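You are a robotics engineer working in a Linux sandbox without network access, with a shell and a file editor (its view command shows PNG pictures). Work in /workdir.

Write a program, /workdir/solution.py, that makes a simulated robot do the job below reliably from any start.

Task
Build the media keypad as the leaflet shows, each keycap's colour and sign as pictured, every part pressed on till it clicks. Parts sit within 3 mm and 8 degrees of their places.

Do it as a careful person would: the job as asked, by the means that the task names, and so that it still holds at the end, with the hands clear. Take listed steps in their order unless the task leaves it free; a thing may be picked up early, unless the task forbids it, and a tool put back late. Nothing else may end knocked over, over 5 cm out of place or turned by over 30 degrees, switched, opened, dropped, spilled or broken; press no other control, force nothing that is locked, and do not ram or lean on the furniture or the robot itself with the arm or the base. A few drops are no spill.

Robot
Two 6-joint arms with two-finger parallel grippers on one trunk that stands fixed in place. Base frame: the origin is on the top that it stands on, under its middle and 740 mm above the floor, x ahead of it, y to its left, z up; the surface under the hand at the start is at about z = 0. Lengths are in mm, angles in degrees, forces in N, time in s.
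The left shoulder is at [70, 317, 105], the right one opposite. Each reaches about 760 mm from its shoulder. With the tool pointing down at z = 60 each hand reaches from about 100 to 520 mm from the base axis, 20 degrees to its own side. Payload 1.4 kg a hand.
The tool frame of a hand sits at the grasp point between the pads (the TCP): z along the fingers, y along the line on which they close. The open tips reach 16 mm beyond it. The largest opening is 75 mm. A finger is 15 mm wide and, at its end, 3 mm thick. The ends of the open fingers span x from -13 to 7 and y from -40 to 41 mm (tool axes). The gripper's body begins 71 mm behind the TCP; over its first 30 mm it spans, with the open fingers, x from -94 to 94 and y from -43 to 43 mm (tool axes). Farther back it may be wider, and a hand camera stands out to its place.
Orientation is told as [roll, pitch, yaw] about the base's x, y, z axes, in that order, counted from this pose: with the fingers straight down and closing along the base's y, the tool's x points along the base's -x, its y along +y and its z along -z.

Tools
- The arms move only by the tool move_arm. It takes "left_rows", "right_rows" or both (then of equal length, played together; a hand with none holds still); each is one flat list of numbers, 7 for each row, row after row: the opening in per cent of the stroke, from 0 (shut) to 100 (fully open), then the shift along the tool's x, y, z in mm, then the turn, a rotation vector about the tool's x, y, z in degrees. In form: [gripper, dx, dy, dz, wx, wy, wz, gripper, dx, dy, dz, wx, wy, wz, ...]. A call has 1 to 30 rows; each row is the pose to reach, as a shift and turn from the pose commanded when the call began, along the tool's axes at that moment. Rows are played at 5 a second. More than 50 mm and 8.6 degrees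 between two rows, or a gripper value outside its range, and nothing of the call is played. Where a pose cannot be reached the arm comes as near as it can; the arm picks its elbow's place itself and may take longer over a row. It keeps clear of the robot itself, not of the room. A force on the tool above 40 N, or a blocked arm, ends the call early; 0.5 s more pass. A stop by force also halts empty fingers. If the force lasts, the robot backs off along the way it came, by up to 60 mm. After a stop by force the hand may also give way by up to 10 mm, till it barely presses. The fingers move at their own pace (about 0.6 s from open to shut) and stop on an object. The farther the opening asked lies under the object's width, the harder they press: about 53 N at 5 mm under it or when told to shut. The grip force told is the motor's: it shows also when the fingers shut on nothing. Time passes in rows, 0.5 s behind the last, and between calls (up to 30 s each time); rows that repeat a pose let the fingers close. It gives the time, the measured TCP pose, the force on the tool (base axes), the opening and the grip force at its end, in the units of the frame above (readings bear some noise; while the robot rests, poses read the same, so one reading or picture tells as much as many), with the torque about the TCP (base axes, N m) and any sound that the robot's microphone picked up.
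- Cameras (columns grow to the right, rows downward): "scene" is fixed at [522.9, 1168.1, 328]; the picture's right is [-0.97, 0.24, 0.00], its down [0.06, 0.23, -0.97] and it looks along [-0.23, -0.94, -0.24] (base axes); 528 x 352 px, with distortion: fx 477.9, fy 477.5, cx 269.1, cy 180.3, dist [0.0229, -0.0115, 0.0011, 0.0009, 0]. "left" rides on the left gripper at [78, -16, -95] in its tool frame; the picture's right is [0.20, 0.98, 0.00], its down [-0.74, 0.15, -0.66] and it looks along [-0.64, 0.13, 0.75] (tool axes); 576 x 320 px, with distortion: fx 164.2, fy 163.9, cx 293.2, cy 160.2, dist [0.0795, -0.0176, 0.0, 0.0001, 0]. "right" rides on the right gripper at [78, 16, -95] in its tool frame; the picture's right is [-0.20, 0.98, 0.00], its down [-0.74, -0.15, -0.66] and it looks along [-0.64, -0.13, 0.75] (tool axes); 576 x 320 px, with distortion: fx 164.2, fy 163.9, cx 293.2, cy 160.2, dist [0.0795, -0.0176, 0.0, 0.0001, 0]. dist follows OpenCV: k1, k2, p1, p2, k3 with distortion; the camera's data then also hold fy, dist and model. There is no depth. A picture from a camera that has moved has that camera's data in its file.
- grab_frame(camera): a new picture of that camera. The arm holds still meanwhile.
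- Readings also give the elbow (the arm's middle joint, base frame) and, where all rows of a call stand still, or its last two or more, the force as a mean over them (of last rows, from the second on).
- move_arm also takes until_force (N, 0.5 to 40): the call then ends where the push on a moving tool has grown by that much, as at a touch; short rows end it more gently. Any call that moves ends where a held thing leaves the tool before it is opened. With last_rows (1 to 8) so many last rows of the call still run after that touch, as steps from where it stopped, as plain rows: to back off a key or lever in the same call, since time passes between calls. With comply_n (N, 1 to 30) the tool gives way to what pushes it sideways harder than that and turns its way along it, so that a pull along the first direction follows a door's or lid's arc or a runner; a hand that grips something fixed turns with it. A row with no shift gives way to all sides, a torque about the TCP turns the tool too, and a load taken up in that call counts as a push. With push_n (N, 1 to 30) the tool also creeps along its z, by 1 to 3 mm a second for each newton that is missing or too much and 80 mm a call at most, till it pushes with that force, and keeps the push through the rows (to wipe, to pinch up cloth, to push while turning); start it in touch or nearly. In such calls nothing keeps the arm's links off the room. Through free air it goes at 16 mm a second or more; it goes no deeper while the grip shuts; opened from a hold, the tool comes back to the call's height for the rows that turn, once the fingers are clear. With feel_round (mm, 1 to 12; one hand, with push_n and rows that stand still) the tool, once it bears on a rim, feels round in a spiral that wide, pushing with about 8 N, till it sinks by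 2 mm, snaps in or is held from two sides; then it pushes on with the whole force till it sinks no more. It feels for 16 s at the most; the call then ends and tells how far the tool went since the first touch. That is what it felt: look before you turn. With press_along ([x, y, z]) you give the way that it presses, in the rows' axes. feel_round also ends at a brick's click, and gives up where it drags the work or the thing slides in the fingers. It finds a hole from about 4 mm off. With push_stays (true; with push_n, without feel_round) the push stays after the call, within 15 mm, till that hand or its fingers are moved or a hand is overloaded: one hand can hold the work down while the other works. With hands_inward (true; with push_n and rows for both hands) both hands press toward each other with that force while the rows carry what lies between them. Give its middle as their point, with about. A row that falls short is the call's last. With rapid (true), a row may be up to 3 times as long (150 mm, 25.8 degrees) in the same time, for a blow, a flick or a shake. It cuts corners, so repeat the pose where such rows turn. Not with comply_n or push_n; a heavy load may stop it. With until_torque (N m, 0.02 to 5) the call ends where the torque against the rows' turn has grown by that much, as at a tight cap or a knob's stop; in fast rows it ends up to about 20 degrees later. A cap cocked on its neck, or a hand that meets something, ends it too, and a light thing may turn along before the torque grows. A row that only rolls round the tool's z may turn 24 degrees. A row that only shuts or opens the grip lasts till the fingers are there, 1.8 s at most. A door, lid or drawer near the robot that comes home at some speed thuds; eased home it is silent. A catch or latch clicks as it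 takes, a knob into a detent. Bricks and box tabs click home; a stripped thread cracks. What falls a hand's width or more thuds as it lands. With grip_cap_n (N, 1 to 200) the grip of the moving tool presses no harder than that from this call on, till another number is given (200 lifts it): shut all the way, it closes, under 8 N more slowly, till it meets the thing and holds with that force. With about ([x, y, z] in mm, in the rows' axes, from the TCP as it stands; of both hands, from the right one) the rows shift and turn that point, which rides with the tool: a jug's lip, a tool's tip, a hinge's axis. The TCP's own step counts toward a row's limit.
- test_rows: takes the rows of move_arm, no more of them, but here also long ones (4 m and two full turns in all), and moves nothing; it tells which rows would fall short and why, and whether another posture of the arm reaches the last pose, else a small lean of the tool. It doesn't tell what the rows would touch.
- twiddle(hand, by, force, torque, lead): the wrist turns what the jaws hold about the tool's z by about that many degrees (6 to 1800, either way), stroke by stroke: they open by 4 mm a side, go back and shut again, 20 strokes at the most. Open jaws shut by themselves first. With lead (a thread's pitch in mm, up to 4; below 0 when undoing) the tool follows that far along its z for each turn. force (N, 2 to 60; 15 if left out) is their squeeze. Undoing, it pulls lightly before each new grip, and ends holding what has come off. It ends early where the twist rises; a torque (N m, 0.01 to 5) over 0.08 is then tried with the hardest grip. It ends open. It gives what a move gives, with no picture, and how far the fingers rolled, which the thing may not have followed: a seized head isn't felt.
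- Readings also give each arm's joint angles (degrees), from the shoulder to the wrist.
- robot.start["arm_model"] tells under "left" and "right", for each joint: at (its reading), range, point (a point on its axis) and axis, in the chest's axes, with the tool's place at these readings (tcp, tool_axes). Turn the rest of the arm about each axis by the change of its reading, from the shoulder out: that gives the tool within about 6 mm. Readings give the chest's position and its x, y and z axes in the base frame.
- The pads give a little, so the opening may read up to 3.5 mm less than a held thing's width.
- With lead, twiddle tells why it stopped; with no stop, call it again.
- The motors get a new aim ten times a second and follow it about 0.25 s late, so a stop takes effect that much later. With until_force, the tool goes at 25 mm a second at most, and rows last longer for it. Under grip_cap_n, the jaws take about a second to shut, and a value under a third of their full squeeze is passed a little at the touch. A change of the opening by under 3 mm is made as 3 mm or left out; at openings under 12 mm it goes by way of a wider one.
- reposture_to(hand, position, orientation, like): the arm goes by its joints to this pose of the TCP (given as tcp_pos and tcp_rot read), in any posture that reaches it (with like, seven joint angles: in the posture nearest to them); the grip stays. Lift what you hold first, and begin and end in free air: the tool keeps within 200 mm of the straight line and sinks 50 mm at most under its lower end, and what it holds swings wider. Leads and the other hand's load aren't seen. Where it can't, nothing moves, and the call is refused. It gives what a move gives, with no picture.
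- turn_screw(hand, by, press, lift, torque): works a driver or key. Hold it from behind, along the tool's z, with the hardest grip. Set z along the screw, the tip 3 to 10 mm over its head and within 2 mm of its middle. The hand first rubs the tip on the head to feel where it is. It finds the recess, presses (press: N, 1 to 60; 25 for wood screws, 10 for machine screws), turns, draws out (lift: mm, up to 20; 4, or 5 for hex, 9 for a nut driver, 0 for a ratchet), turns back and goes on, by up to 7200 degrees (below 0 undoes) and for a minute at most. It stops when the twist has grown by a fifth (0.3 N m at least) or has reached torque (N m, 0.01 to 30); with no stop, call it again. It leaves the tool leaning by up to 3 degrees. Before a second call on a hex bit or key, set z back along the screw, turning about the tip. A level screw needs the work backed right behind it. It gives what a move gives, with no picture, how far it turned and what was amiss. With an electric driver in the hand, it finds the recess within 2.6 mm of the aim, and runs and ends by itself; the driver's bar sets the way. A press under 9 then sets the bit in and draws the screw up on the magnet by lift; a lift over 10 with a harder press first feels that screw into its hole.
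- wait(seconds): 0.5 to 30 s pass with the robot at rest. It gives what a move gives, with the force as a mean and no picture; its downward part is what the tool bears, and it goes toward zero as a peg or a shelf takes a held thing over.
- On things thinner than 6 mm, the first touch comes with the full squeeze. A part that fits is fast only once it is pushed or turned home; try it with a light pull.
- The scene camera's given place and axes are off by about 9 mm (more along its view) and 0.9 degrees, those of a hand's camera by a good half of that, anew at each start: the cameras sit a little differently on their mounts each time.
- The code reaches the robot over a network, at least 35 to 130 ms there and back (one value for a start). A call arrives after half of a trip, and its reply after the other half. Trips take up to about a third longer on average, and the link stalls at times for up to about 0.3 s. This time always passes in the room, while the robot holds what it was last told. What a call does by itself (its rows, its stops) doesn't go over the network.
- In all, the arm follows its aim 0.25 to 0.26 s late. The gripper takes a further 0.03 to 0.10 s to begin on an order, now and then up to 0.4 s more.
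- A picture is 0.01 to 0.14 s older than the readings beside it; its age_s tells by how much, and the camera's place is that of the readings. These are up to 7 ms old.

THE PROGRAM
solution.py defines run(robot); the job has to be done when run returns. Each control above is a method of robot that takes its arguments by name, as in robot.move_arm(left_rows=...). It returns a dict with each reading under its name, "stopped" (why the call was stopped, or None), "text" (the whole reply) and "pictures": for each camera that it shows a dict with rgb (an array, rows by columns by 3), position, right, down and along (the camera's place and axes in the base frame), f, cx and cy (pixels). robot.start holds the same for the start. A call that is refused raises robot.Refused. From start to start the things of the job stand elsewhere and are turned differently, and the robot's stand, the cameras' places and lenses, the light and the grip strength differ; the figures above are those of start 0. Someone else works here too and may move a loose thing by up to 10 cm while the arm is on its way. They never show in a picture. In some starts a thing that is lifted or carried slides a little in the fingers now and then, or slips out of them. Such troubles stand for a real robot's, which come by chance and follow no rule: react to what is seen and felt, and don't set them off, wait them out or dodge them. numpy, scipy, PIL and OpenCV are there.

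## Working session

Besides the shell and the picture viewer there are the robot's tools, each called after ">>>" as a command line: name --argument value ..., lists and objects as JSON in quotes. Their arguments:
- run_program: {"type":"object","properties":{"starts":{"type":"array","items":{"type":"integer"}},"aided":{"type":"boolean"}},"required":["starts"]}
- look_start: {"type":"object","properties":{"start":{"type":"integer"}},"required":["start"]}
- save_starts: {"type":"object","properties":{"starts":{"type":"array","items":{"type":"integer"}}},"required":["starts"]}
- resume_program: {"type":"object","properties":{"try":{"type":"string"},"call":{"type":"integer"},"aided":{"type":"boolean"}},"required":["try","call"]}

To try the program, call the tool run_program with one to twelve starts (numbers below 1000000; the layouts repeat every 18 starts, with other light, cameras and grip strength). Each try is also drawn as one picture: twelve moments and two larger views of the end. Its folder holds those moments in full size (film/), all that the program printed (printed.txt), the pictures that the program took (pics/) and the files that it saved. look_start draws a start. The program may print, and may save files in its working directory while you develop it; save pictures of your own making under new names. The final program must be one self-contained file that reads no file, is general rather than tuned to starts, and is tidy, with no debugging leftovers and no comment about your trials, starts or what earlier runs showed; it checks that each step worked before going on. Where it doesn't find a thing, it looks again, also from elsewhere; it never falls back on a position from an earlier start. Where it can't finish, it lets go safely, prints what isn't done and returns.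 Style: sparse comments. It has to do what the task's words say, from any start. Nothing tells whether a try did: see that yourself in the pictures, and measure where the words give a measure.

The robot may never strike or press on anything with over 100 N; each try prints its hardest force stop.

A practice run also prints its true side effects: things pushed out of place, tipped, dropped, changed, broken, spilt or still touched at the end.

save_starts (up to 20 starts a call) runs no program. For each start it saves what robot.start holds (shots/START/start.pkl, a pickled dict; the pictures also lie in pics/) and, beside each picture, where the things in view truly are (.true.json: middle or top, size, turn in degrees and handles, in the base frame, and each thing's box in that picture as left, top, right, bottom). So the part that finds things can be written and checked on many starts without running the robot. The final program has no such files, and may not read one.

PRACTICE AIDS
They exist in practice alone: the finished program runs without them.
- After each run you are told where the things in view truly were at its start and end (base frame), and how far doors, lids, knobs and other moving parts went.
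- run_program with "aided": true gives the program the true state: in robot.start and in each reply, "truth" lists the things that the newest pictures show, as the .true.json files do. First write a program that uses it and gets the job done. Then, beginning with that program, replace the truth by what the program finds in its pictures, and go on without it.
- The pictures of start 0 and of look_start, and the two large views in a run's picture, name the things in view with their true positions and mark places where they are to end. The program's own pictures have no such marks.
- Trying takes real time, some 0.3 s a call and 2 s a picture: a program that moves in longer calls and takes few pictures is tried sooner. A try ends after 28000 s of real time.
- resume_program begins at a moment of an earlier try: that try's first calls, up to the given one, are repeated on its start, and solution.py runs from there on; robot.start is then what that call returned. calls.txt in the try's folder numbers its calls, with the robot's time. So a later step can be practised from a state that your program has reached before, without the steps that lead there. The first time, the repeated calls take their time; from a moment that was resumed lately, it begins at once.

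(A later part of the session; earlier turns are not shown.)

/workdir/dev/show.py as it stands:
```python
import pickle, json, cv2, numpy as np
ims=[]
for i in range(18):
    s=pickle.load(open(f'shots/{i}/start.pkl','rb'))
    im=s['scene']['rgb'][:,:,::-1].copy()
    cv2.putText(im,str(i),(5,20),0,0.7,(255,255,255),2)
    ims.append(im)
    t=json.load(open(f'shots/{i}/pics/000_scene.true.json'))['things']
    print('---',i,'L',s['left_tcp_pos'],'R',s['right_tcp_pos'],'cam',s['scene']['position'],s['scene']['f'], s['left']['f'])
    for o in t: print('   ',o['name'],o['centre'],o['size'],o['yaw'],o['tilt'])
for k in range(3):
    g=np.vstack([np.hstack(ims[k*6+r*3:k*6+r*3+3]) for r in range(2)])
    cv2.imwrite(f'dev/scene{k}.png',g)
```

```bash
cd /workdir; sed -i "s/s\['scene'\]/s['pictures']['scene']/g; s/s\['left'\]/s['pictures']['left']/g" dev/show.py; python3 dev/show.py
```

```text
--- 0 L [161.7, 541.2, 124.8] R [297.9, -243.2, 128.4] cam [ 522.9 1168.1  328. ] 477.9 164.2
    keypad case [353.0, 346.0, 14.0] [128.0, 88.0, 28.0] -33.0 0
    key switch [571.0, 353.0, 8.0] [16.0, 16.0, 17.0] 78.0 0
    key switch [542.0, 387.0, 8.0] [16.0, 16.0, 17.0] 105.0 0
    key switch [605.0, 435.0, 8.0] [16.0, 16.0, 17.0] -139.0 0
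    key switch [525.0, 589.0, 8.0] [16.0, 16.0, 17.0] 51.0 0
    key switch [492.0, 561.0, 8.0] [16.0, 16.0, 17.0] 102.0 0
    key switch [478.0, 353.0, 8.0] [16.0, 16.0, 17.0] -20.0 0
    blue keycap [154.0, 168.0, 9.0] [18.0, 18.0, 10.0] -128.0 0
    green keycap [221.0, 176.0, 9.0] [18.0, 18.0, 10.0] -128.0 0
    purple keycap [124.0, 130.0, 9.0] [18.0, 18.0, 10.0] -128.0 0
    yellow keycap [162.0, 100.0, 9.0] [18.0, 18.0, 10.0] -128.0 0
    red keycap [183.0, 206.0, 9.0] [18.0, 18.0, 10.0] -128.0 0
    white keycap [192.0, 138.0, 9.0] [18.0, 18.0, 10.0] -128.0 0
    display module [374.0, 455.0, 10.0] [34.0, 20.0, 17.0] 66.0 90
    copper knob [112.0, 76.0, 12.0] [22.0, 22.0, 15.0] -128.0 0
    switch holder [495.0, 467.0, 6.0] [204.0, 100.0, 12.0] -135.0 0
--- 1 L [161.3, 540.4, 125.8] R [294.7, -243.9, 129.6] cam [ 217.9  623.3 1046.6] 411.7 164.2
    keypad case [388.0, 297.0, 14.0] [128.0, 88.0, 28.0] 105.0 0
    key switch [597.0, 411.0, 8.0] [16.0, 16.0, 17.0] 98.0 0
    key switch [552.0, 433.0, 8.0] [16.0, 16.0, 17.0] -30.0 0
    key switch [582.0, 460.0, 8.0] [16.0, 16.0, 17.0] 105.0 0
    key switch [558.0, 572.0, 14.0] [16.0, 16.0, 17.0] -144.0 0
    key switch [501.0, 374.0, 8.0] [16.0, 16.0, 17.0] -177.0 0
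    key switch [480.0, 515.0, 14.0] [16.0, 16.0, 17.0] -144.0 0
    blue keycap [192.0, 200.0, 9.0] [18.0, 18.0, 10.0] -119.0 0
    green keycap [257.0, 219.0, 9.0] [18.0, 18.0, 10.0] -119.0 0
    purple keycap [169.0, 158.0, 9.0] [18.0, 18.0, 10.0] -119.0 0
    yellow keycap [211.0, 135.0, 9.0] [18.0, 18.0, 10.0] -119.0 0
    red keycap [215.0, 242.0, 9.0] [18.0, 18.0, 10.0] -119.0 0
    white keycap [234.0, 177.0, 9.0] [18.0, 18.0, 10.0] -119.0 0
    display module [406.0, 448.0, 10.0] [34.0, 20.0, 17.0] 93.0 90
    copper knob [166.0, 102.0, 12.0] [22.0, 22.0, 15.0] -119.0 0
    switch holder [512.0, 509.0, 6.0] [204.0, 100.0, 12.0] -144.0 0
--- 2 L [160.7, 541.8, 129.7] R [298.9, -243.1, 128.2] cam [ 358.3 1198.9  389.5] 475.1 164.2
    keypad case [306.0, 279.0, 14.0] [128.0, 88.0, 28.0] -62.0 0
    key switch [593.0, 529.0, 10.0] [16.0, 16.0, 17.0] 90.0 17
    key switch [552.0, 367.0, 8.0] [16.0, 16.0, 17.0] -100.0 0
    key switch [646.0, 482.0, 8.0] [16.0, 16.0, 17.0] 175.0 0
    key switch [522.0, 588.0, 8.0] [16.0, 16.0, 17.0] -16.0 0
    key switch [466.0, 549.0, 8.0] [16.0, 16.0, 17.0] -47.0 79
    key switch [377.0, 445.0, 8.0] [16.0, 16.0, 17.0] 166.0 0
    blue keycap [160.0, 180.0, 9.0] [18.0, 18.0, 10.0] -139.0 0
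    green keycap [228.0, 176.0, 9.0] [18.0, 18.0, 10.0] -139.0 0
    red keycap [196.0, 212.0, 9.0] [18.0, 18.0, 10.0] -139.0 0
    white keycap [191.0, 144.0, 9.0] [18.0, 18.0, 10.0] -139.0 0
    display module [425.0, 495.0, 6.0] [34.0, 20.0, 17.0] 136.0 25
    switch holder [495.0, 467.0, 6.0] [204.0, 100.0, 12.0] -135.0 0
    keypad leaflet [458.0, 100.0, 133.0] [420.0, 193.0, 265.0] -126.0 0
    keycap tray [158.0, 147.0, 5.0] [230.0, 130.0, 9.0] -139.0 0
--- 3 L [160.7, 541.3, 125.2] R [297.3, -243.8, 127.8] cam [ 506.7 1154.9  398.7] 477.9 164.2
    keypad case [367.0, 286.0, 14.0] [128.0, 88.0, 28.0] 161.0 0
    key switch [589.0, 421.0, 8.0] [16.0, 16.0, 17.0] 160.0 0
    key switch [645.0, 431.0, 8.0] [16.0, 16.0, 17.0] 26.0 0
    key switch [604.0, 486.0, 8.0] [16.0, 16.0, 17.0] 38.0 0
    key switch [411.0, 482.0, 8.0] [16.0, 16.0, 17.0] 132.0 0
    key switch [458.0, 525.0, 8.0] [16.0, 16.0, 17.0] 112.0 0
    key switch [462.0, 468.0, 14.0] [16.0, 16.0, 17.0] -135.0 0
    blue keycap [126.0, 191.0, 9.0] [18.0, 18.0, 10.0] -130.0 0
    green keycap [193.0, 198.0, 9.0] [18.0, 18.0, 10.0] -130.0 0
    purple keycap [95.0, 154.0, 9.0] [18.0, 18.0, 10.0] -130.0 0
    yellow keycap [132.0, 124.0, 9.0] [18.0, 18.0, 10.0] -130.0 0
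    red keycap [156.0, 228.0, 9.0] [18.0, 18.0, 10.0] -130.0 0
    white keycap [163.0, 161.0, 9.0] [18.0, 18.0, 10.0] -130.0 0
    display module [533.0, 529.0, 14.0] [34.0, 20.0, 17.0] 32.0 0
    copper knob [82.0, 100.0, 12.0] [22.0, 22.0, 15.0] -130.0 0
    switch holder [495.0, 467.0, 6.0] [204.0, 100.0, 12.0] -135.0 0
--- 4 L [160.6, 542.0, 125.3] R [298.8, -242.4, 130.1] cam [ 473.6 1176.8  450.5] 477.9 164.2
    keypad case [433.0, 318.0, 14.0] [128.0, 88.0, 28.0] -57.0 0
    key switch [658.0, 478.0, 8.0] [16.0, 16.0, 17.0] -139.0 0
    key switch [640.0, 510.0, 8.0] [16.0, 16.0, 17.0] -58.0 0
    key switch [609.0, 444.0, 8.0] [16.0, 16.0, 17.0] -111.0 0
    key switch [564.0, 588.0, 14.0] [16.0, 16.0, 17.0] -134.0 0
    key switch [482.0, 390.0, 8.0] [16.0, 16.0, 17.0] 12.0 0
    key switch [548.0, 425.0, 8.0] [16.0, 16.0, 17.0] -75.0 0
    blue keycap [211.0, 234.0, 9.0] [18.0, 18.0, 10.0] -129.0 0
    green keycap [278.0, 241.0, 9.0] [18.0, 18.0, 10.0] -129.0 0
    purple keycap [181.0, 197.0, 9.0] [18.0, 18.0, 10.0] -129.0 0
    yellow keycap [218.0, 166.0, 9.0] [18.0, 18.0, 10.0] -129.0 0
    red keycap [241.0, 271.0, 9.0] [18.0, 18.0, 10.0] -129.0 0
    white keycap [248.0, 203.0, 9.0] [18.0, 18.0, 10.0] -129.0 0
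    display module [429.0, 501.0, 10.0] [34.0, 20.0, 17.0] -72.0 24
    copper knob [167.0, 143.0, 12.0] [22.0, 22.0, 15.0] -129.0 0
    keycap tray [214.0, 200.0, 5.0] [230.0, 130.0, 9.0] -129.0 0
--- 5 L [189.3, 628.5, 115.9] R [297.7, -243.5, 128.5] cam [ 429.6 1199.2  350.6] 477.9 164.2
    keypad case [298.0, 308.0, 14.0] [128.0, 88.0, 28.0] 125.0 0
    key switch [593.0, 388.0, 8.0] [16.0, 16.0, 17.0] -156.0 0
    key switch [541.0, 404.0, 8.0] [16.0, 16.0, 17.0] 54.0 0
    key switch [607.0, 448.0, 8.0] [16.0, 16.0, 17.0] -172.0 0
    key switch [547.0, 574.0, 14.0] [16.0, 16.0, 17.0] -123.0 0
    key switch [432.0, 497.0, 8.0] [16.0, 16.0, 17.0] 142.0 0
    key switch [480.0, 537.0, 8.0] [16.0, 16.0, 17.0] -132.0 0
    blue keycap [160.0, 191.0, 9.0] [18.0, 18.0, 10.0] -130.0 0
    green keycap [228.0, 197.0, 9.0] [18.0, 18.0, 10.0] -130.0 0
    purple keycap [129.0, 155.0, 9.0] [18.0, 18.0, 10.0] -130.0 0
    yellow keycap [165.0, 124.0, 9.0] [18.0, 18.0, 10.0] -130.0 0
    red keycap [191.0, 228.0, 9.0] [18.0, 18.0, 10.0] -130.0 0
    white keycap [197.0, 160.0, 9.0] [18.0, 18.0, 10.0] -130.0 0
    display module [430.0, 373.0, 6.0] [34.0, 20.0, 17.0] 166.0 25
    keypad leaflet [490.0, 58.0, 133.0] [420.0, 193.0, 265.0] -124.0 0
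    switch holder [527.0, 499.0, 6.0] [204.0, 100.0, 12.0] -123.0 0
--- 6 L [161.0, 541.1, 127.6] R [297.9, -243.5, 128.1] cam [  16.9  363.5 1069.2] 436.2 164.2
    keypad case [329.0, 291.0, 14.0] [128.0, 88.0, 28.0] 2.0 0
    key switch [567.0, 394.0, 8.0] [16.0, 16.0, 17.0] 135.0 0
    key switch [612.0, 485.0, 8.0] [16.0, 16.0, 17.0] -89.0 0
    key switch [557.0, 431.0, 8.0] [16.0, 16.0, 17.0] -12.0 0
    key switch [394.0, 401.0, 8.0] [16.0, 16.0, 17.0] -92.0 0
    key switch [445.0, 515.0, 8.0] [16.0, 16.0, 17.0] -132.0 0
    key switch [462.0, 468.0, 14.0] [16.0, 16.0, 17.0] -135.0 0
    blue keycap [153.0, 188.0, 9.0] [18.0, 18.0, 10.0] -145.0 0
    green keycap [220.0, 176.0, 9.0] [18.0, 18.0, 10.0] -145.0 0
    purple keycap [114.0, 160.0, 9.0] [18.0, 18.0, 10.0] -145.0 0
    yellow keycap [141.0, 121.0, 9.0] [18.0, 18.0, 10.0] -145.0 0
    red keycap [192.0, 216.0, 9.0] [18.0, 18.0, 10.0] -145.0 0
    white keycap [181.0, 149.0, 9.0] [18.0, 18.0, 10.0] -145.0 0
    display module [510.0, 589.0, 10.0] [34.0, 20.0, 17.0] 55.0 90
    copper knob [87.0, 112.0, 12.0] [22.0, 22.0, 15.0] -145.0 0
    keypad leaflet [458.0, 34.0, 133.0] [420.0, 193.0, 265.0] -142.0 0
--- 7 L [189.9, 627.5, 106.4] R [298.1, -243.2, 128.1] cam [ 130.5  542.1 1094.6] 466.6 164.2
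    keypad case [315.0, 311.0, 14.0] [128.0, 88.0, 28.0] 165.0 0
    key switch [569.0, 380.0, 8.0] [16.0, 16.0, 17.0] 13.0 0
    key switch [524.0, 406.0, 8.0] [16.0, 16.0, 17.0] -82.0 0
    key switch [589.0, 439.0, 8.0] [16.0, 16.0, 17.0] 79.0 0
    key switch [530.0, 536.0, 14.0] [16.0, 16.0, 17.0] -135.0 0
    key switch [558.0, 572.0, 8.0] [16.0, 16.0, 17.0] 30.0 0
    key switch [516.0, 594.0, 8.0] [16.0, 16.0, 17.0] 93.0 0
    blue keycap [175.0, 174.0, 9.0] [18.0, 18.0, 10.0] -147.0 0
    green keycap [241.0, 159.0, 9.0] [18.0, 18.0, 10.0] -147.0 0
    purple keycap [135.0, 147.0, 9.0] [18.0, 18.0, 10.0] -147.0 0
    yellow keycap [161.0, 107.0, 9.0] [18.0, 18.0, 10.0] -147.0 0
    red keycap [215.0, 200.0, 9.0] [18.0, 18.0, 10.0] -147.0 0
    white keycap [201.0, 133.0, 9.0] [18.0, 18.0, 10.0] -147.0 0
    display module [381.0, 437.0, 10.0] [34.0, 20.0, 17.0] 178.0 24
    copper knob [106.0, 100.0, 12.0] [22.0, 22.0, 15.0] -147.0 0
    switch holder [495.0, 467.0, 6.0] [204.0, 100.0, 12.0] -135.0 0
--- 8 L [161.6, 542.5, 124.3] R [297.4, -244.0, 128.5] cam [ 511.  1188.1  329.6] 477.9 164.2
    keypad case [388.0, 270.0, 14.0] [128.0, 88.0, 28.0] 147.0 0
    key switch [595.0, 526.0, 8.0] [16.0, 16.0, 17.0] -141.0 0
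    key switch [613.0, 434.0, 8.0] [16.0, 16.0, 17.0] 72.0 0
    key switch [522.0, 399.0, 8.0] [16.0, 16.0, 17.0] -20.0 0
    key switch [549.0, 568.0, 9.0] [16.0, 16.0, 17.0] -45.0 6
    key switch [496.0, 502.0, 14.0] [16.0, 16.0, 17.0] -135.0 0
    key switch [470.0, 537.0, 8.0] [16.0, 16.0, 17.0] -70.0 0
    blue keycap [168.0, 172.0, 9.0] [18.0, 18.0, 10.0] -138.0 0
    green keycap [236.0, 168.0, 9.0] [18.0, 18.0, 10.0] -138.0 0
    purple keycap [132.0, 140.0, 9.0] [18.0, 18.0, 10.0] -138.0 0
    yellow keycap [164.0, 104.0, 9.0] [18.0, 18.0, 10.0] -138.0 0
    red keycap [204.0, 204.0, 9.0] [18.0, 18.0, 10.0] -138.0 0
    white keycap [200.0, 136.0, 9.0] [18.0, 18.0, 10.0] -138.0 0
    display module [487.0, 359.0, 6.0] [34.0, 20.0, 17.0] 72.0 25
    copper knob [111.0, 89.0, 12.0] [22.0, 22.0, 15.0] -138.0 0
    keypad leaflet [484.0, 58.0, 133.0] [420.0, 193.0, 265.0] -140.0 0
--- 9 L [160.4, 541.1, 127.6] R [297.9, -243.1, 128.5] cam [358.6 824.3 940.6] 476.1 164.2
    keypad case [353.0, 360.0, 14.0] [128.0, 88.0, 28.0] 129.0 0
    key switch [586.0, 518.0, 8.0] [16.0, 16.0, 17.0] -116.0 79
    key switch [604.0, 433.0, 8.0] [16.0, 16.0, 17.0] -32.0 0
    key switch [625.0, 500.0, 8.0] [16.0, 16.0, 17.0] -107.0 0
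    key switch [469.0, 406.0, 8.0] [16.0, 16.0, 17.0] -109.0 0
    key switch [496.0, 382.0, 8.0] [16.0, 16.0, 17.0] 135.0 0
    key switch [421.0, 451.0, 8.0] [16.0, 16.0, 17.0] 86.0 0
    blue keycap [206.0, 215.0, 9.0] [18.0, 18.0, 10.0] -129.0 0
    green keycap [274.0, 222.0, 9.0] [18.0, 18.0, 10.0] -129.0 0
    purple keycap [176.0, 178.0, 9.0] [18.0, 18.0, 10.0] -129.0 0
    yellow keycap [213.0, 148.0, 9.0] [18.0, 18.0, 10.0] -129.0 0
    red keycap [237.0, 252.0, 9.0] [18.0, 18.0, 10.0] -129.0 0
    white keycap [244.0, 185.0, 9.0] [18.0, 18.0, 10.0] -129.0 0
    display module [500.0, 497.0, 14.0] [34.0, 20.0, 17.0] -121.0 0
    copper knob [163.0, 124.0, 12.0] [22.0, 22.0, 15.0] -129.0 0
    keycap tray [210.0, 181.0, 5.0] [230.0, 130.0, 9.0] -129.0 0
--- 10 L [161.8, 542.3, 123.6] R [297.5, -243.7, 128.4] cam [ 710.1 1120.9  375.4] 477.9 164.2
    keypad case [310.0, 305.0, 14.0] [128.0, 88.0, 28.0] 58.0 0
    key switch [523.0, 409.0, 9.0] [16.0, 16.0, 17.0] 115.0 6
    key switch [576.0, 416.0, 8.0] [16.0, 16.0, 17.0] -81.0 0
    key switch [496.0, 434.0, 14.0] [16.0, 16.0, 17.0] -135.0 0
    key switch [530.0, 536.0, 14.0] [16.0, 16.0, 17.0] -135.0 0
    key switch [383.0, 450.0, 8.0] [16.0, 16.0, 17.0] -150.0 0
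    key switch [430.0, 362.0, 8.0] [16.0, 16.0, 17.0] -105.0 0
    blue keycap [177.0, 176.0, 9.0] [18.0, 18.0, 10.0] -130.0 0
    green keycap [245.0, 181.0, 9.0] [18.0, 18.0, 10.0] -130.0 0
    purple keycap [146.0, 139.0, 9.0] [18.0, 18.0, 10.0] -130.0 0
    yellow keycap [182.0, 108.0, 9.0] [18.0, 18.0, 10.0] -130.0 0
    red keycap [208.0, 213.0, 9.0] [18.0, 18.0, 10.0] -130.0 0
    white keycap [214.0, 145.0, 9.0] [18.0, 18.0, 10.0] -130.0 0
    display module [579.0, 544.0, 9.0] [34.0, 20.0, 17.0] 72.0 22
    copper knob [132.0, 86.0, 12.0] [22.0, 22.0, 15.0] -130.0 0
    keypad leaflet [462.0, 0.0, 133.0] [420.0, 193.0, 265.0] -137.0 0
--- 11 L [189.9, 628.5, 109.5] R [299.8, -242.9, 128.5] cam [  44.   453.7 1081.8] 467.4 164.2
    keypad case [386.0, 308.0, 14.0] [128.0, 88.0, 28.0] -94.0 0
    key switch [639.0, 525.0, 8.0] [16.0, 16.0, 17.0] 156.0 0
    key switch [620.0, 458.0, 8.0] [16.0, 16.0, 17.0] -77.0 0
    key switch [577.0, 414.0, 8.0] [16.0, 16.0, 17.0] 1.0 0
    key switch [517.0, 585.0, 8.0] [16.0, 16.0, 17.0] 158.0 0
    key switch [447.0, 515.0, 8.0] [16.0, 16.0, 17.0] 81.0 0
    key switch [467.0, 403.0, 8.0] [16.0, 16.0, 17.0] -44.0 0
    blue keycap [184.0, 231.0, 9.0] [18.0, 18.0, 10.0] -131.0 0
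    green keycap [252.0, 235.0, 9.0] [18.0, 18.0, 10.0] -131.0 0
    purple keycap [153.0, 194.0, 9.0] [18.0, 18.0, 10.0] -131.0 0
    yellow keycap [189.0, 163.0, 9.0] [18.0, 18.0, 10.0] -131.0 0
    red keycap [216.0, 267.0, 9.0] [18.0, 18.0, 10.0] -131.0 0
    white keycap [220.0, 199.0, 9.0] [18.0, 18.0, 10.0] -131.0 0
    display module [402.0, 456.0, 6.0] [34.0, 20.0, 17.0] -60.0 25
    copper knob [138.0, 141.0, 12.0] [22.0, 22.0, 15.0] -131.0 0
    switch holder [530.0, 502.0, 6.0] [204.0, 100.0, 12.0] -135.0 0
--- 12 L [161.0, 541.4, 127.1] R [297.7, -243.5, 127.9] cam [ 417.5 1141.8  504.2] 472.2 164.2
    keypad case [390.0, 297.0, 14.0] [128.0, 88.0, 28.0] -43.0 0
    key switch [606.0, 482.0, 8.0] [16.0, 16.0, 17.0] 6.0 0
    key switch [568.0, 407.0, 8.0] [16.0, 16.0, 17.0] -165.0 0
    key switch [513.0, 398.0, 8.0] [16.0, 16.0, 17.0] 64.0 0
    key switch [402.0, 468.0, 8.0] [16.0, 16.0, 17.0] -146.0 0
    key switch [375.0, 443.0, 8.0] [16.0, 16.0, 17.0] -155.0 0
    key switch [516.0, 579.0, 8.0] [16.0, 16.0, 17.0] 154.0 0
    blue keycap [156.0, 198.0, 9.0] [18.0, 18.0, 10.0] -133.0 0
    green keycap [224.0, 201.0, 9.0] [18.0, 18.0, 10.0] -133.0 0
    red keycap [189.0, 233.0, 9.0] [18.0, 18.0, 10.0] -133.0 0
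    white keycap [192.0, 165.0, 9.0] [18.0, 18.0, 10.0] -133.0 0
    display module [449.0, 500.0, 11.0] [34.0, 20.0, 17.0] -11.0 28
    keypad leaflet [455.0, 65.0, 133.0] [420.0, 193.0, 265.0] -127.0 0
    switch holder [495.0, 467.0, 6.0] [204.0, 100.0, 12.0] -135.0 0
    keycap tray [158.0, 164.0, 5.0] [230.0, 130.0, 9.0] -133.0 0
--- 13 L [161.0, 541.5, 127.7] R [297.4, -243.3, 128.0] cam [ 562.5 1048.8  673.7] 444.1 164.2
    keypad case [292.0, 302.0, 14.0] [128.0, 88.0, 28.0] -24.0 0
    key switch [618.0, 446.0, 8.0] [16.0, 16.0, 17.0] 127.0 0
    key switch [517.0, 391.0, 8.0] [16.0, 16.0, 17.0] 48.0 0
    key switch [641.0, 473.0, 8.0] [16.0, 16.0, 17.0] -106.0 0
    key switch [471.0, 355.0, 8.0] [16.0, 16.0, 17.0] -159.0 0
    key switch [566.0, 557.0, 8.0] [16.0, 16.0, 17.0] 73.0 0
    key switch [509.0, 574.0, 8.0] [16.0, 16.0, 17.0] -163.0 0
    blue keycap [137.0, 195.0, 9.0] [18.0, 18.0, 10.0] -136.0 0
    green keycap [205.0, 194.0, 9.0] [18.0, 18.0, 10.0] -136.0 0
    purple keycap [103.0, 162.0, 9.0] [18.0, 18.0, 10.0] -136.0 0
    yellow keycap [136.0, 127.0, 9.0] [18.0, 18.0, 10.0] -136.0 0
    red keycap [172.0, 229.0, 9.0] [18.0, 18.0, 10.0] -136.0 0
    white keycap [171.0, 161.0, 9.0] [18.0, 18.0, 10.0] -136.0 0
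    display module [420.0, 370.0, 6.0] [34.0, 20.0, 17.0] -120.0 25
    copper knob [84.0, 110.0, 12.0] [22.0, 22.0, 15.0] -136.0 0
    switch holder [495.0, 467.0, 6.0] [204.0, 100.0, 12.0] -135.0 0
--- 14 L [161.3, 541.4, 127.0] R [298.5, -243.4, 128.6] cam [ 417.1 1216.9  427.3] 475.5 164.2
    keypad case [341.0, 358.0, 14.0] [128.0, 88.0, 28.0] -37.0 0
    key switch [644.0, 429.0, 8.0] [16.0, 16.0, 17.0] 112.0 0
    key switch [605.0, 461.0, 8.0] [16.0, 16.0, 17.0] 2.0 0
    key switch [532.0, 470.0, 14.0] [16.0, 16.0, 17.0] -135.0 0
    key switch [461.0, 518.0, 8.0] [16.0, 16.0, 17.0] 39.0 0
    key switch [498.0, 561.0, 8.0] [16.0, 16.0, 17.0] -95.0 0
    key switch [511.0, 388.0, 8.0] [16.0, 16.0, 17.0] 44.0 0
    blue keycap [172.0, 225.0, 9.0] [18.0, 18.0, 10.0] -132.0 0
    green keycap [240.0, 228.0, 9.0] [18.0, 18.0, 10.0] -132.0 0
    purple keycap [140.0, 189.0, 9.0] [18.0, 18.0, 10.0] -132.0 0
    yellow keycap [176.0, 157.0, 9.0] [18.0, 18.0, 10.0] -132.0 0
    red keycap [205.0, 260.0, 9.0] [18.0, 18.0, 10.0] -132.0 0
    white keycap [208.0, 192.0, 9.0] [18.0, 18.0, 10.0] -132.0 0
    display module [568.0, 634.0, 6.0] [34.0, 20.0, 17.0] 131.0 25
    copper knob [124.0, 136.0, 12.0] [22.0, 22.0, 15.0] -132.0 0
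    keycap tray [174.0, 191.0, 5.0] [230.0, 130.0, 9.0] -132.0 0
--- 15 L [190.5, 627.8, 109.4] R [299.4, -241.9, 128.0] cam [-426.8   73.2  728.7] 445.4 164.2
    keypad case [375.0, 267.0, 14.0] [128.0, 88.0, 28.0] -7.0 0
    key switch [594.0, 443.0, 8.0] [16.0, 16.0, 17.0] -104.0 0
    key switch [577.0, 376.0, 8.0] [16.0, 16.0, 17.0] 165.0 0
    key switch [616.0, 497.0, 8.0] [16.0, 16.0, 17.0] -16.0 0
    key switch [528.0, 589.0, 8.0] [16.0, 16.0, 17.0] 108.0 0
    key switch [484.0, 370.0, 8.0] [16.0, 16.0, 17.0] 33.0 0
    key switch [443.0, 504.0, 8.0] [16.0, 16.0, 17.0] 101.0 0
    blue keycap [143.0, 173.0, 9.0] [18.0, 18.0, 10.0] -130.0 0
    green keycap [211.0, 179.0, 9.0] [18.0, 18.0, 10.0] -130.0 0
    purple keycap [113.0, 136.0, 9.0] [18.0, 18.0, 10.0] -130.0 0
    yellow keycap [150.0, 105.0, 9.0] [18.0, 18.0, 10.0] -130.0 0
    red keycap [174.0, 210.0, 9.0] [18.0, 18.0, 10.0] -130.0 0
    white keycap [180.0, 142.0, 9.0] [18.0, 18.0, 10.0] -130.0 0
    display module [373.0, 448.0, 6.0] [34.0, 20.0, 17.0] -83.0 25
    copper knob [99.0, 82.0, 12.0] [22.0, 22.0, 15.0] -130.0 0
    keypad leaflet [488.0, 28.0, 133.0] [420.0, 193.0, 265.0] -132.0 0
--- 16 L [396.0, 295.7, 132.8] R [299.4, -242.7, 179.2] cam [ 450.  1209.6  385. ] 477.9 164.2
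    keypad case [304.0, 298.0, 14.0] [128.0, 88.0, 28.0] 39.0 0
    key switch [595.0, 423.0, 8.0] [16.0, 16.0, 17.0] -90.0 0
    key switch [589.0, 593.0, 8.0] [16.0, 16.0, 17.0] -112.0 0
    key switch [559.0, 385.0, 8.0] [16.0, 16.0, 17.0] 58.0 0
    key switch [389.0, 412.0, 8.0] [16.0, 16.0, 17.0] -88.0 79
    key switch [417.0, 382.0, 8.0] [16.0, 16.0, 17.0] 146.0 0
    key switch [481.0, 356.0, 8.0] [16.0, 16.0, 17.0] -151.0 0
    blue keycap [149.0, 196.0, 9.0] [18.0, 18.0, 10.0] -131.0 0
    green keycap [217.0, 201.0, 9.0] [18.0, 18.0, 10.0] -131.0 0
    purple keycap [117.0, 160.0, 9.0] [18.0, 18.0, 10.0] -131.0 0
    yellow keycap [153.0, 129.0, 9.0] [18.0, 18.0, 10.0] -131.0 0
    red keycap [181.0, 232.0, 9.0] [18.0, 18.0, 10.0] -131.0 0
    white keycap [185.0, 165.0, 9.0] [18.0, 18.0, 10.0] -131.0 0
    display module [444.0, 416.0, 14.0] [34.0, 20.0, 17.0] -135.0 0
    copper knob [102.0, 107.0, 12.0] [22.0, 22.0, 15.0] -131.0 0
    switch holder [495.0, 467.0, 6.0] [204.0, 100.0, 12.0] -135.0 0
--- 17 L [161.2, 541.5, 129.4] R [297.5, -243.6, 127.8] cam [ 424.8 1213.   322. ] 477.9 164.2
    keypad case [367.0, 319.0, 14.0] [128.0, 88.0, 28.0] -87.0 0
    key switch [621.0, 452.0, 8.0] [16.0, 16.0, 17.0] -111.0 0
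    key switch [673.0, 498.0, 8.0] [16.0, 16.0, 17.0] 43.0 0
    key switch [617.0, 497.0, 8.0] [16.0, 16.0, 17.0] -39.0 0
    key switch [544.0, 611.0, 8.0] [16.0, 16.0, 17.0] 108.0 0
    key switch [467.0, 531.0, 8.0] [16.0, 16.0, 17.0] 169.0 0
    key switch [533.0, 422.0, 9.0] [16.0, 16.0, 17.0] 132.0 11
    blue keycap [175.0, 209.0, 9.0] [18.0, 18.0, 10.0] -133.0 0
    green keycap [243.0, 211.0, 9.0] [18.0, 18.0, 10.0] -133.0 0
    purple keycap [143.0, 174.0, 9.0] [18.0, 18.0, 10.0] -133.0 0
    yellow keycap [178.0, 141.0, 9.0] [18.0, 18.0, 10.0] -133.0 0
    red keycap [208.0, 244.0, 9.0] [18.0, 18.0, 10.0] -133.0 0
    white keycap [211.0, 176.0, 9.0] [18.0, 18.0, 10.0] -133.0 0
    display module [449.0, 421.0, 9.0] [34.0, 20.0, 17.0] -125.0 23
    copper knob [126.0, 121.0, 12.0] [22.0, 22.0, 15.0] -133.0 0
    keycap tray [177.0, 175.0, 5.0] [230.0, 130.0, 9.0] -133.0 0
```

View /workdir/dev/scene0.png

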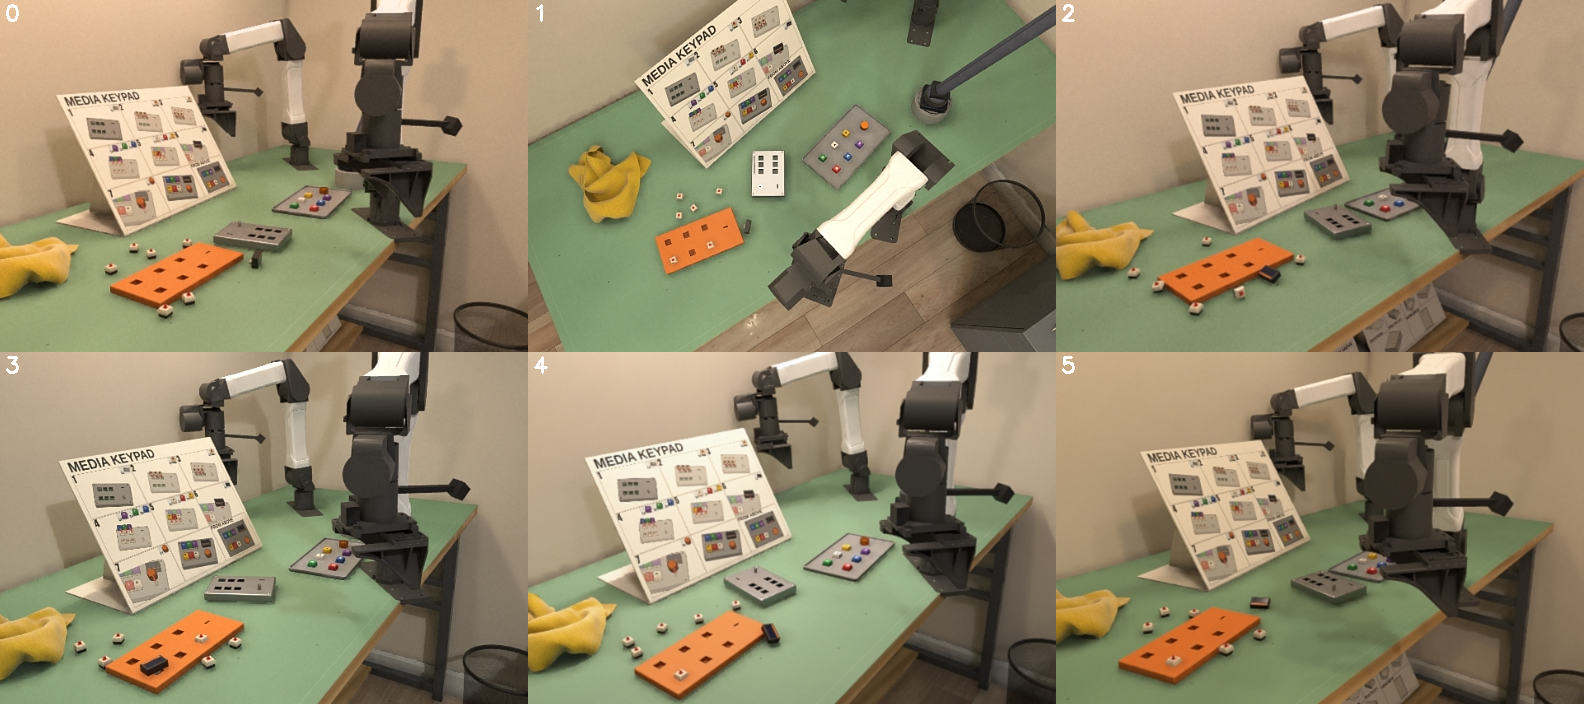

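View /workdir/dev/scene1.png

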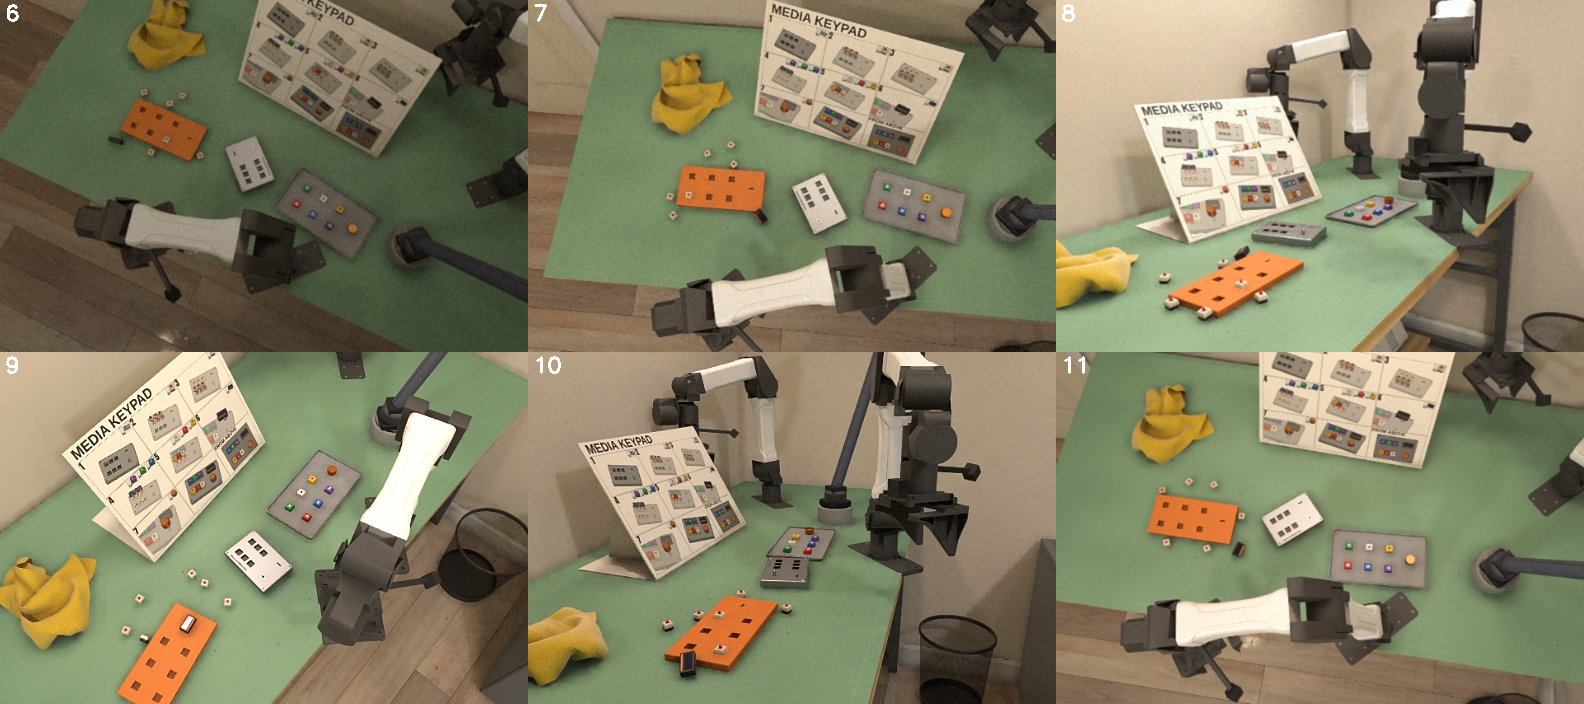

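View /workdir/dev/scene2.png

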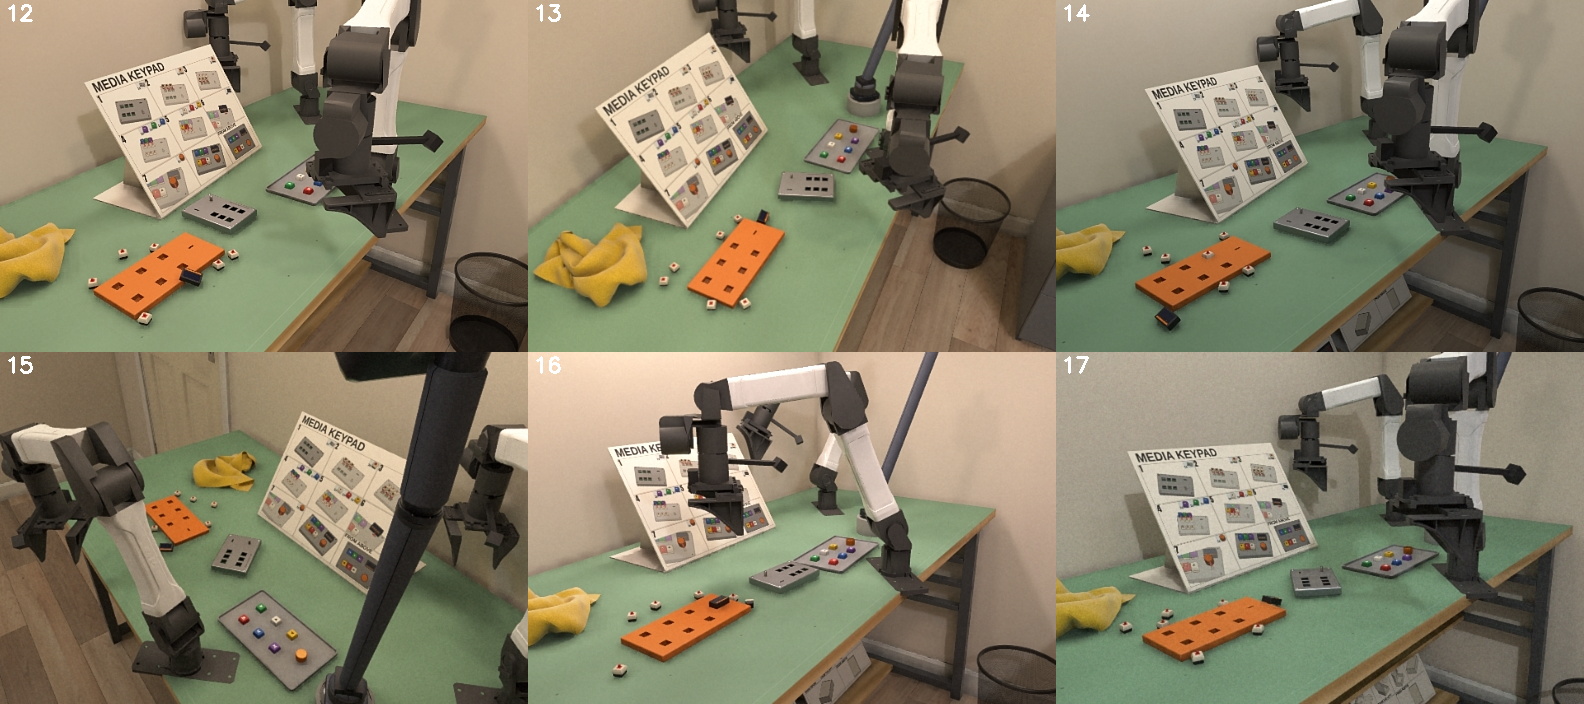

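```bash
cd /workdir
cat > dev/kin.py <<'E'
import numpy as np
from scipy.spatial.transform import Rotation as Rot
R0=np.diag([-1.,1.,-1.])
def rpy2R(r): return Rot.from_euler('xyz',r,degrees=True).as_matrix()@R0
def R2rpy(R): return Rot.from_matrix(R@R0).as_euler('xyz',degrees=True)
def rv(v): return Rot.from_rotvec(v,degrees=True).as_matrix()
def vr(R): return Rot.from_matrix(R).as_rotvec(degrees=True)
class Arm:
    def __init__(s,start,side='left'):
        m=start['arm_model'][side]; k=[0,1,3,4,5,6]
        s.at=np.array(m['at'])[k]; s.rng=np.array(m['range'])[k]
        s.pt=np.array(m['point'])[k]+np.array(start['chest position']); s.ax=np.array(m['axis'])[k]
        s.ax/=np.linalg.norm(s.ax,axis=1)[:,None]
        s.tcp=np.array(m['tcp'])+np.array(start['chest position'])
        u,_,vt=np.linalg.svd(np.array(m['tool_axes']).T); s.R=u@vt
    def fk(s,q,full=False):
        R=np.eye(3); t=np.zeros(3); P=[];A=[]
        for i in range(6):
            P.append(R@s.pt[i]+t);A.append(R@s.ax[i])
            Ri=rv(s.ax[i]*(q[i]-s.at[i]))
            t=t+R@(s.pt[i]-Ri@s.pt[i]); R=R@Ri
        if full: return R@s.tcp+t,R@s.R,np.array(P),np.array(A)
        return R@s.tcp+t,R@s.R
    def ik(s,p,R,q0=None):
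        q=s.at.copy() if q0 is None else np.array(q0,float)
        for it in range(60):
            pp,RR,P,A=s.fk(q,True)
            e=np.r_[p-pp,np.radians(vr(R@RR.T))*200]
            if np.linalg.norm(e)<0.05: break
            J=np.vstack([np.cross(A,pp-P).T,A.T*200])
            d=np.degrees(np.linalg.solve(J.T@J+25*np.eye(6),J.T@e))
            d*=min(1,20/np.abs(d).max())
            q=np.clip(q+d,s.rng[:,0],s.rng[:,1])
        return q,np.linalg.norm(e)
E
python3 - <<'E'
import sys; sys.path.insert(0,'dev')
from kin import *
import pickle
np.set_printoptions(precision=1,suppress=True,linewidth=150)
s=pickle.load(open('shots/0/start.pkl','rb')); a=Arm(s)
p,R,P,A=a.fk([0,0,90,90,90,0],True); print(p,R2rpy(R)); print(P); print(A)
q0=[0,10,90,60,90,0]
for tilt in [0,10,20,30,40,50]:
  for yaw in [0,45,90,110]:
    ok=[]
    for r in range(100,760,10):
        R=rv([0,-tilt,0])@rv([0,0,yaw])@R0
        q,e=a.ik(np.array([60+r,300,12.]),R,q0)
        if e<1: ok.append(r)
    print(tilt,yaw,min(ok),max(ok))
E
```

```text
[281.1 300.2 188.6] [-0. -0. -0.]
[[ 60.1 300.1  64. ]
 [ 80.1 300.1 104.9]
 [ 80.1 300.1 368.9]
 [325.1 300.  429. ]
 [364.5 300.1 354.9]
 [325.1 300.1 319.7]]
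[[ 0.  0. -1.]
 [ 0.  1.  0.]
 [ 0.  1. -0.]
 [ 0.  1. -0.]
 [ 1. -0.  0.]
 [-0.  0.  1.]]
0 0 100 460
0 45 100 480
0 90 100 510
0 110 100 520
10 0 100 510
10 45 100 520
10 90 100 550
10 110 100 570
20 0 100 550
20 45 100 560
20 90 100 600
20 110 100 610
30 0 100 600
30 45 100 610
30 90 100 640
30 110 100 650
40 0 110 640
40 45 100 650
40 90 100 680
40 110 100 690
50 0 150 680
50 45 100 690
50 90 100 710
50 110 100 720
```

```bash
cd /workdir; cat > dev/base0.py <<'E'
import pickle, math, cv2
class Dev:
    def __init__(s,robot):
        s.r=robot; s.last=robot.start; s.arm=Arm(robot.start)
        s.pc=np.array(s.last['left_tcp_pos'],float); s.Rc=rpy2R(s.last['left_tcp_rot']); s.g=100; s.log=[]
    def meas(s): return np.array(s.last['left_tcp_pos'],float),rpy2R(s.last['left_tcp_rot'])
    def go(s,p,R,g=None,step=30,hold=1,**kw):
        p=np.array(p,float); g=s.g if g is None else g; s.g=g
        d=s.Rc.T@(p-s.pc); w=vr(s.Rc.T@R)
        n=max(1,math.ceil(np.linalg.norm(d)/step),math.ceil(np.linalg.norm(w)/8))
        rows=[]
        for i in list(range(1,n+1))+[n]*hold: rows+=[g,*(d*i/n),*(w*i/n)]
        s.last=s.r.move_arm(left_rows=[float(x) for x in rows],**kw)
        s.pc,s.Rc=p,R
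        m,Rm=s.meas()
        print('go',np.round(p,1),np.round(R2rpy(R),1),'err',np.round(m-p,1),np.round(vr(Rm@R.T),1),'F',s.last['left_force'],'w',s.last['left_width'],s.last['stopped'])
        return s.last
    def pic(s,tag='',cam='left'):
        o=s.r.grab_frame(camera=cam)
        s.log.append(dict(tag=tag,pic=o['pictures'][cam],truth=o.get('truth'),read={k:v for k,v in s.last.items() if k not in('pictures','truth')},cmd=(s.pc.copy(),s.Rc.copy())))
        return o
    def save(s): pickle.dump(dict(log=s.log,start=s.r.start),open('log.pkl','wb'))
def pose(yaw,pitch=0): return rv([0,0,yaw])@rv([0,pitch,0])@R0
E
cat > dev/e1.py <<'E'
def run(robot):
    d=Dev(robot)
    T=robot.start['truth']
    print(type(T))
    if isinstance(T,dict): T=T['things']
    f=lambda n:[np.array(o['centre']) for o in T if o['name']==n]
    o=d.go([200,480,170],pose(0)); print(o['text']); print(o.keys(), o['pictures'].keys())
    o=d.pic(); print(o['text'], o.keys())
    c=f('keypad case')[0]
    d.go([c[0]+40,c[1],170],pose(0)); d.pic('case')
    d.go([c[0]+40,c[1],70],pose(0)); d.pic('case')
    d.go([c[0]-40,c[1],60],pose(0,30)); d.pic('case')
    d.go([c[0],c[1],150],pose(0)); 
    d.go([450,440,150],pose(20)); d.pic('parts')
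    d.go([470,450,60],pose(20)); d.pic('parts')
    k=f('display module')[0]
    d.go([k[0]+20,k[1]+5,50],pose(20)); d.pic('disp')
    d.go([k[0],k[1],130],pose(20));
    d.go([300,260,130],pose(-20));
    d.go([220,110,130],pose(-50)); d.pic('tray')
    d.go([200,110,45],pose(-50)); d.pic('tray')
    d.go([220,150,130],pose(-50));
    d.go([300,200,120],pose(-42,-25)); d.pic('leaf')
    d.go([305,110,80],pose(-42,-25)); d.pic('leaf')
    d.save()
E
cat dev/kin.py dev/base0.py dev/e1.py > solution.py
```

```text
(no output)
```

>>> run_program --starts '[0]' --aided true

```text
start 0: the program ran to its end; ended at 25 s after 26 calls; force stops 0; side effects: none; picture: runs/003_start0/film.png
truly, at the start (base frame, mm): keypad case middle [353.0, 346.0, 14.0], turned -33.0 degrees; key switch middle [571.0, 353.0, 8.0], turned 78.0 degrees; key switch middle [542.0, 387.0, 8.0], turned 105.0 degrees; key switch middle [605.0, 435.0, 8.0], turned -139.0 degrees; key switch middle [525.0, 589.0, 8.0], turned 51.0 degrees; key switch middle [492.0, 561.0, 8.0], turned 102.0 degrees; key switch middle [478.0, 353.0, 8.0], turned -20.0 degrees; blue keycap middle [154.0, 168.0, 9.0], turned -128.0 degrees; green keycap middle [221.0, 176.0, 9.0], turned -128.0 degrees; purple keycap middle [124.0, 130.0, 9.0], turned -128.0 degrees; yellow keycap middle [162.0, 100.0, 9.0], turned -128.0 degrees; red keycap middle [183.0, 206.0, 9.0], turned -128.0 degrees; white keycap middle [192.0, 138.0, 9.0], turned -128.0 degrees; display module middle [374.0, 455.0, 10.0], turned 66.0 degrees; copper knob middle [112.0, 76.0, 12.0], turned -128.0 degrees; switch holder middle [495.0, 467.0, 6.0], turned -135.0 degrees
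truly, at the end (base frame, mm): keypad case middle [353.0, 346.0, 14.0], turned -33.0 degrees; key switch middle [571.0, 353.0, 8.0], turned 78.0 degrees; key switch middle [542.0, 387.0, 8.0], turned 105.0 degrees; key switch middle [605.0, 435.0, 8.0], turned -139.0 degrees; key switch middle [525.0, 589.0, 8.0], turned 51.0 degrees; key switch middle [492.0, 561.0, 8.0], turned 102.0 degrees; key switch middle [478.0, 353.0, 8.0], turned -20.0 degrees; blue keycap middle [154.0, 168.0, 9.0], turned -128.0 degrees; green keycap middle [221.0, 176.0, 9.0], turned -128.0 degrees; purple keycap middle [124.0, 130.0, 9.0], turned -128.0 degrees; yellow keycap middle [162.0, 100.0, 9.0], turned -128.0 degrees; red keycap middle [183.0, 206.0, 9.0], turned -128.0 degrees; white keycap middle [192.0, 138.0, 9.0], turned -128.0 degrees; display module middle [374.0, 455.0, 10.0], turned 66.0 degrees; copper knob middle [112.0, 76.0, 12.0], turned -128.0 degrees; keycap tray middle [158.0, 134.0, 5.0], turned -128.0 degrees
 [-44.8, -1.9, 0.0, 97.0, 85.8, 90.2, -44.9]
left_elbow: [68.0, 308.0, 369.2]
right_tcp_pos: [298.0, -243.3, 128.4]
right_tcp_rot: [0.4, 0.3, 0.0]
right_force: [0.3, 0.4, -0.1]
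right_torque: [0.01, 0.01, -0.01]
right_width: 75.1
right_grip_force: 0.0
right_joint angles: [11.1, 3.6, 0.0, 100.2, 76.4, 89.6, 11.2]
right_elbow: [96.0, -292.9, 369.1]
left joints allow a turn about the tool's z of: [70.0, -180.0]
chest position: [0.1, 0.1, 104.9]
chest axes: [[1.0, 0.0, 0.0], [0.0, 1.0, 0.0], [0.0, 0.0, 1.0]]
dict_keys(['stopped', 'text', 'time', 'left_tcp_pos', 'left_tcp_rot', 'left_force', 'left_torque', 'left_width', 'left_grip_force', 'left_joint angles', 'left_elbow', 'right_tcp_pos', 'right_tcp_rot', 'right_force', 'right_torque', 'right_width', 'right_grip_force', 'right_joint angles', 'right_elbow', "left joints allow a turn about the tool's z of", 'chest position', 'chest axes', 'truth', 'pictures']) dict_keys([])
taken dict_keys(['stopped', 'text', 'taken', 'truth', 'pictures'])
go [393. 346. 170.] [0. 0. 0.] err [-29.4  16.   -3.5] [-0.1 -0.5 -0.2] F [-2.8, -0.1, -2.4] w 75.1 None
go [393. 346.  70.] [0. 0. 0.] err [-26.2  16.9   2.1] [-0.  -1.  -0.2] F [1.4, 0.2, 1.3] w 75.1 None
go [313. 346.  60.] [ 0. 30.  0.] err [-22.   16.3  -0.8] [-0.3 -1.8 -0.3] F [0.1, -0.2, -0.1] w 75.1 None
go [353. 346. 150.] [0. 0. 0.] err [-27.8  15.7  -5.9] [ 0.2  1.  -0. ] F [-0.2, -0.1, -0.8] w 75.1 None
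go [450. 440. 150.] [ 0.  0. 20.] err [-58.6 -16.5  -1.6] [ 0.4 -0.6 -7.3] F [-3.4, -1.3, -2.1] w 75.1 None
go [470. 450.  60.] [ 0.  0. 20.] err [-55.5 -17.8   0.5] [ 0.7 -1.3 -7.1] F [-0.4, -0.6, 0.8] w 75.1 None
go [394. 460.  50.] [ 0.  0. 20.] err [-53.8 -10.3  -4. ] [ 0.2  0.1 -6.4] F [1.6, 0.4, 0.3] w 75.1 None
go [374. 455. 130.] [ 0.  0. 20.] err [-55.7  -7.3  -9.5] [-0.   0.4 -6.5] F [0.0, -0.3, -0.6] w 75.1 None
go [300. 260. 130.] [  0.   0. -20.] err [-73.8  -1.1  -8. ] [-0.2 -0.7 -6.8] F [0.7, -0.3, -0.3] w 75.1 None
go [220. 110. 130.] [  0.   0. -50.] err [-95.7  17.3  -7.9] [ 0.3 -0.1 -6.5] F [-0.3, 1.1, -1.9] w 75.1 None
go [200. 110.  45.] [  0.   0. -50.] err [-91.6  15.8  -1.9] [-0.6 -0.4 -6.4] F [1.0, 0.5, 0.6] w 75.1 None
go [220. 150. 130.] [  0.   0. -50.] err [-91.8  13.7  -9.9] [ 0.7  0.1 -6.2] F [-0.5, -1.2, -1.6] w 75.1 None
go [300. 200. 120.] [  0. -25. -42.] err [-82.9   4.5  -6.3] [ 0.5 -0.4 -6.5] F [0.3, -0.2, 0.8] w 75.1 None
go [305. 110.  80.] [  0. -25. -42.] err [-94.4   4.3  -6.3] [-0.  -0.5 -6.9] F [0.7, 0.0, 0.3] w 75.1 None
```

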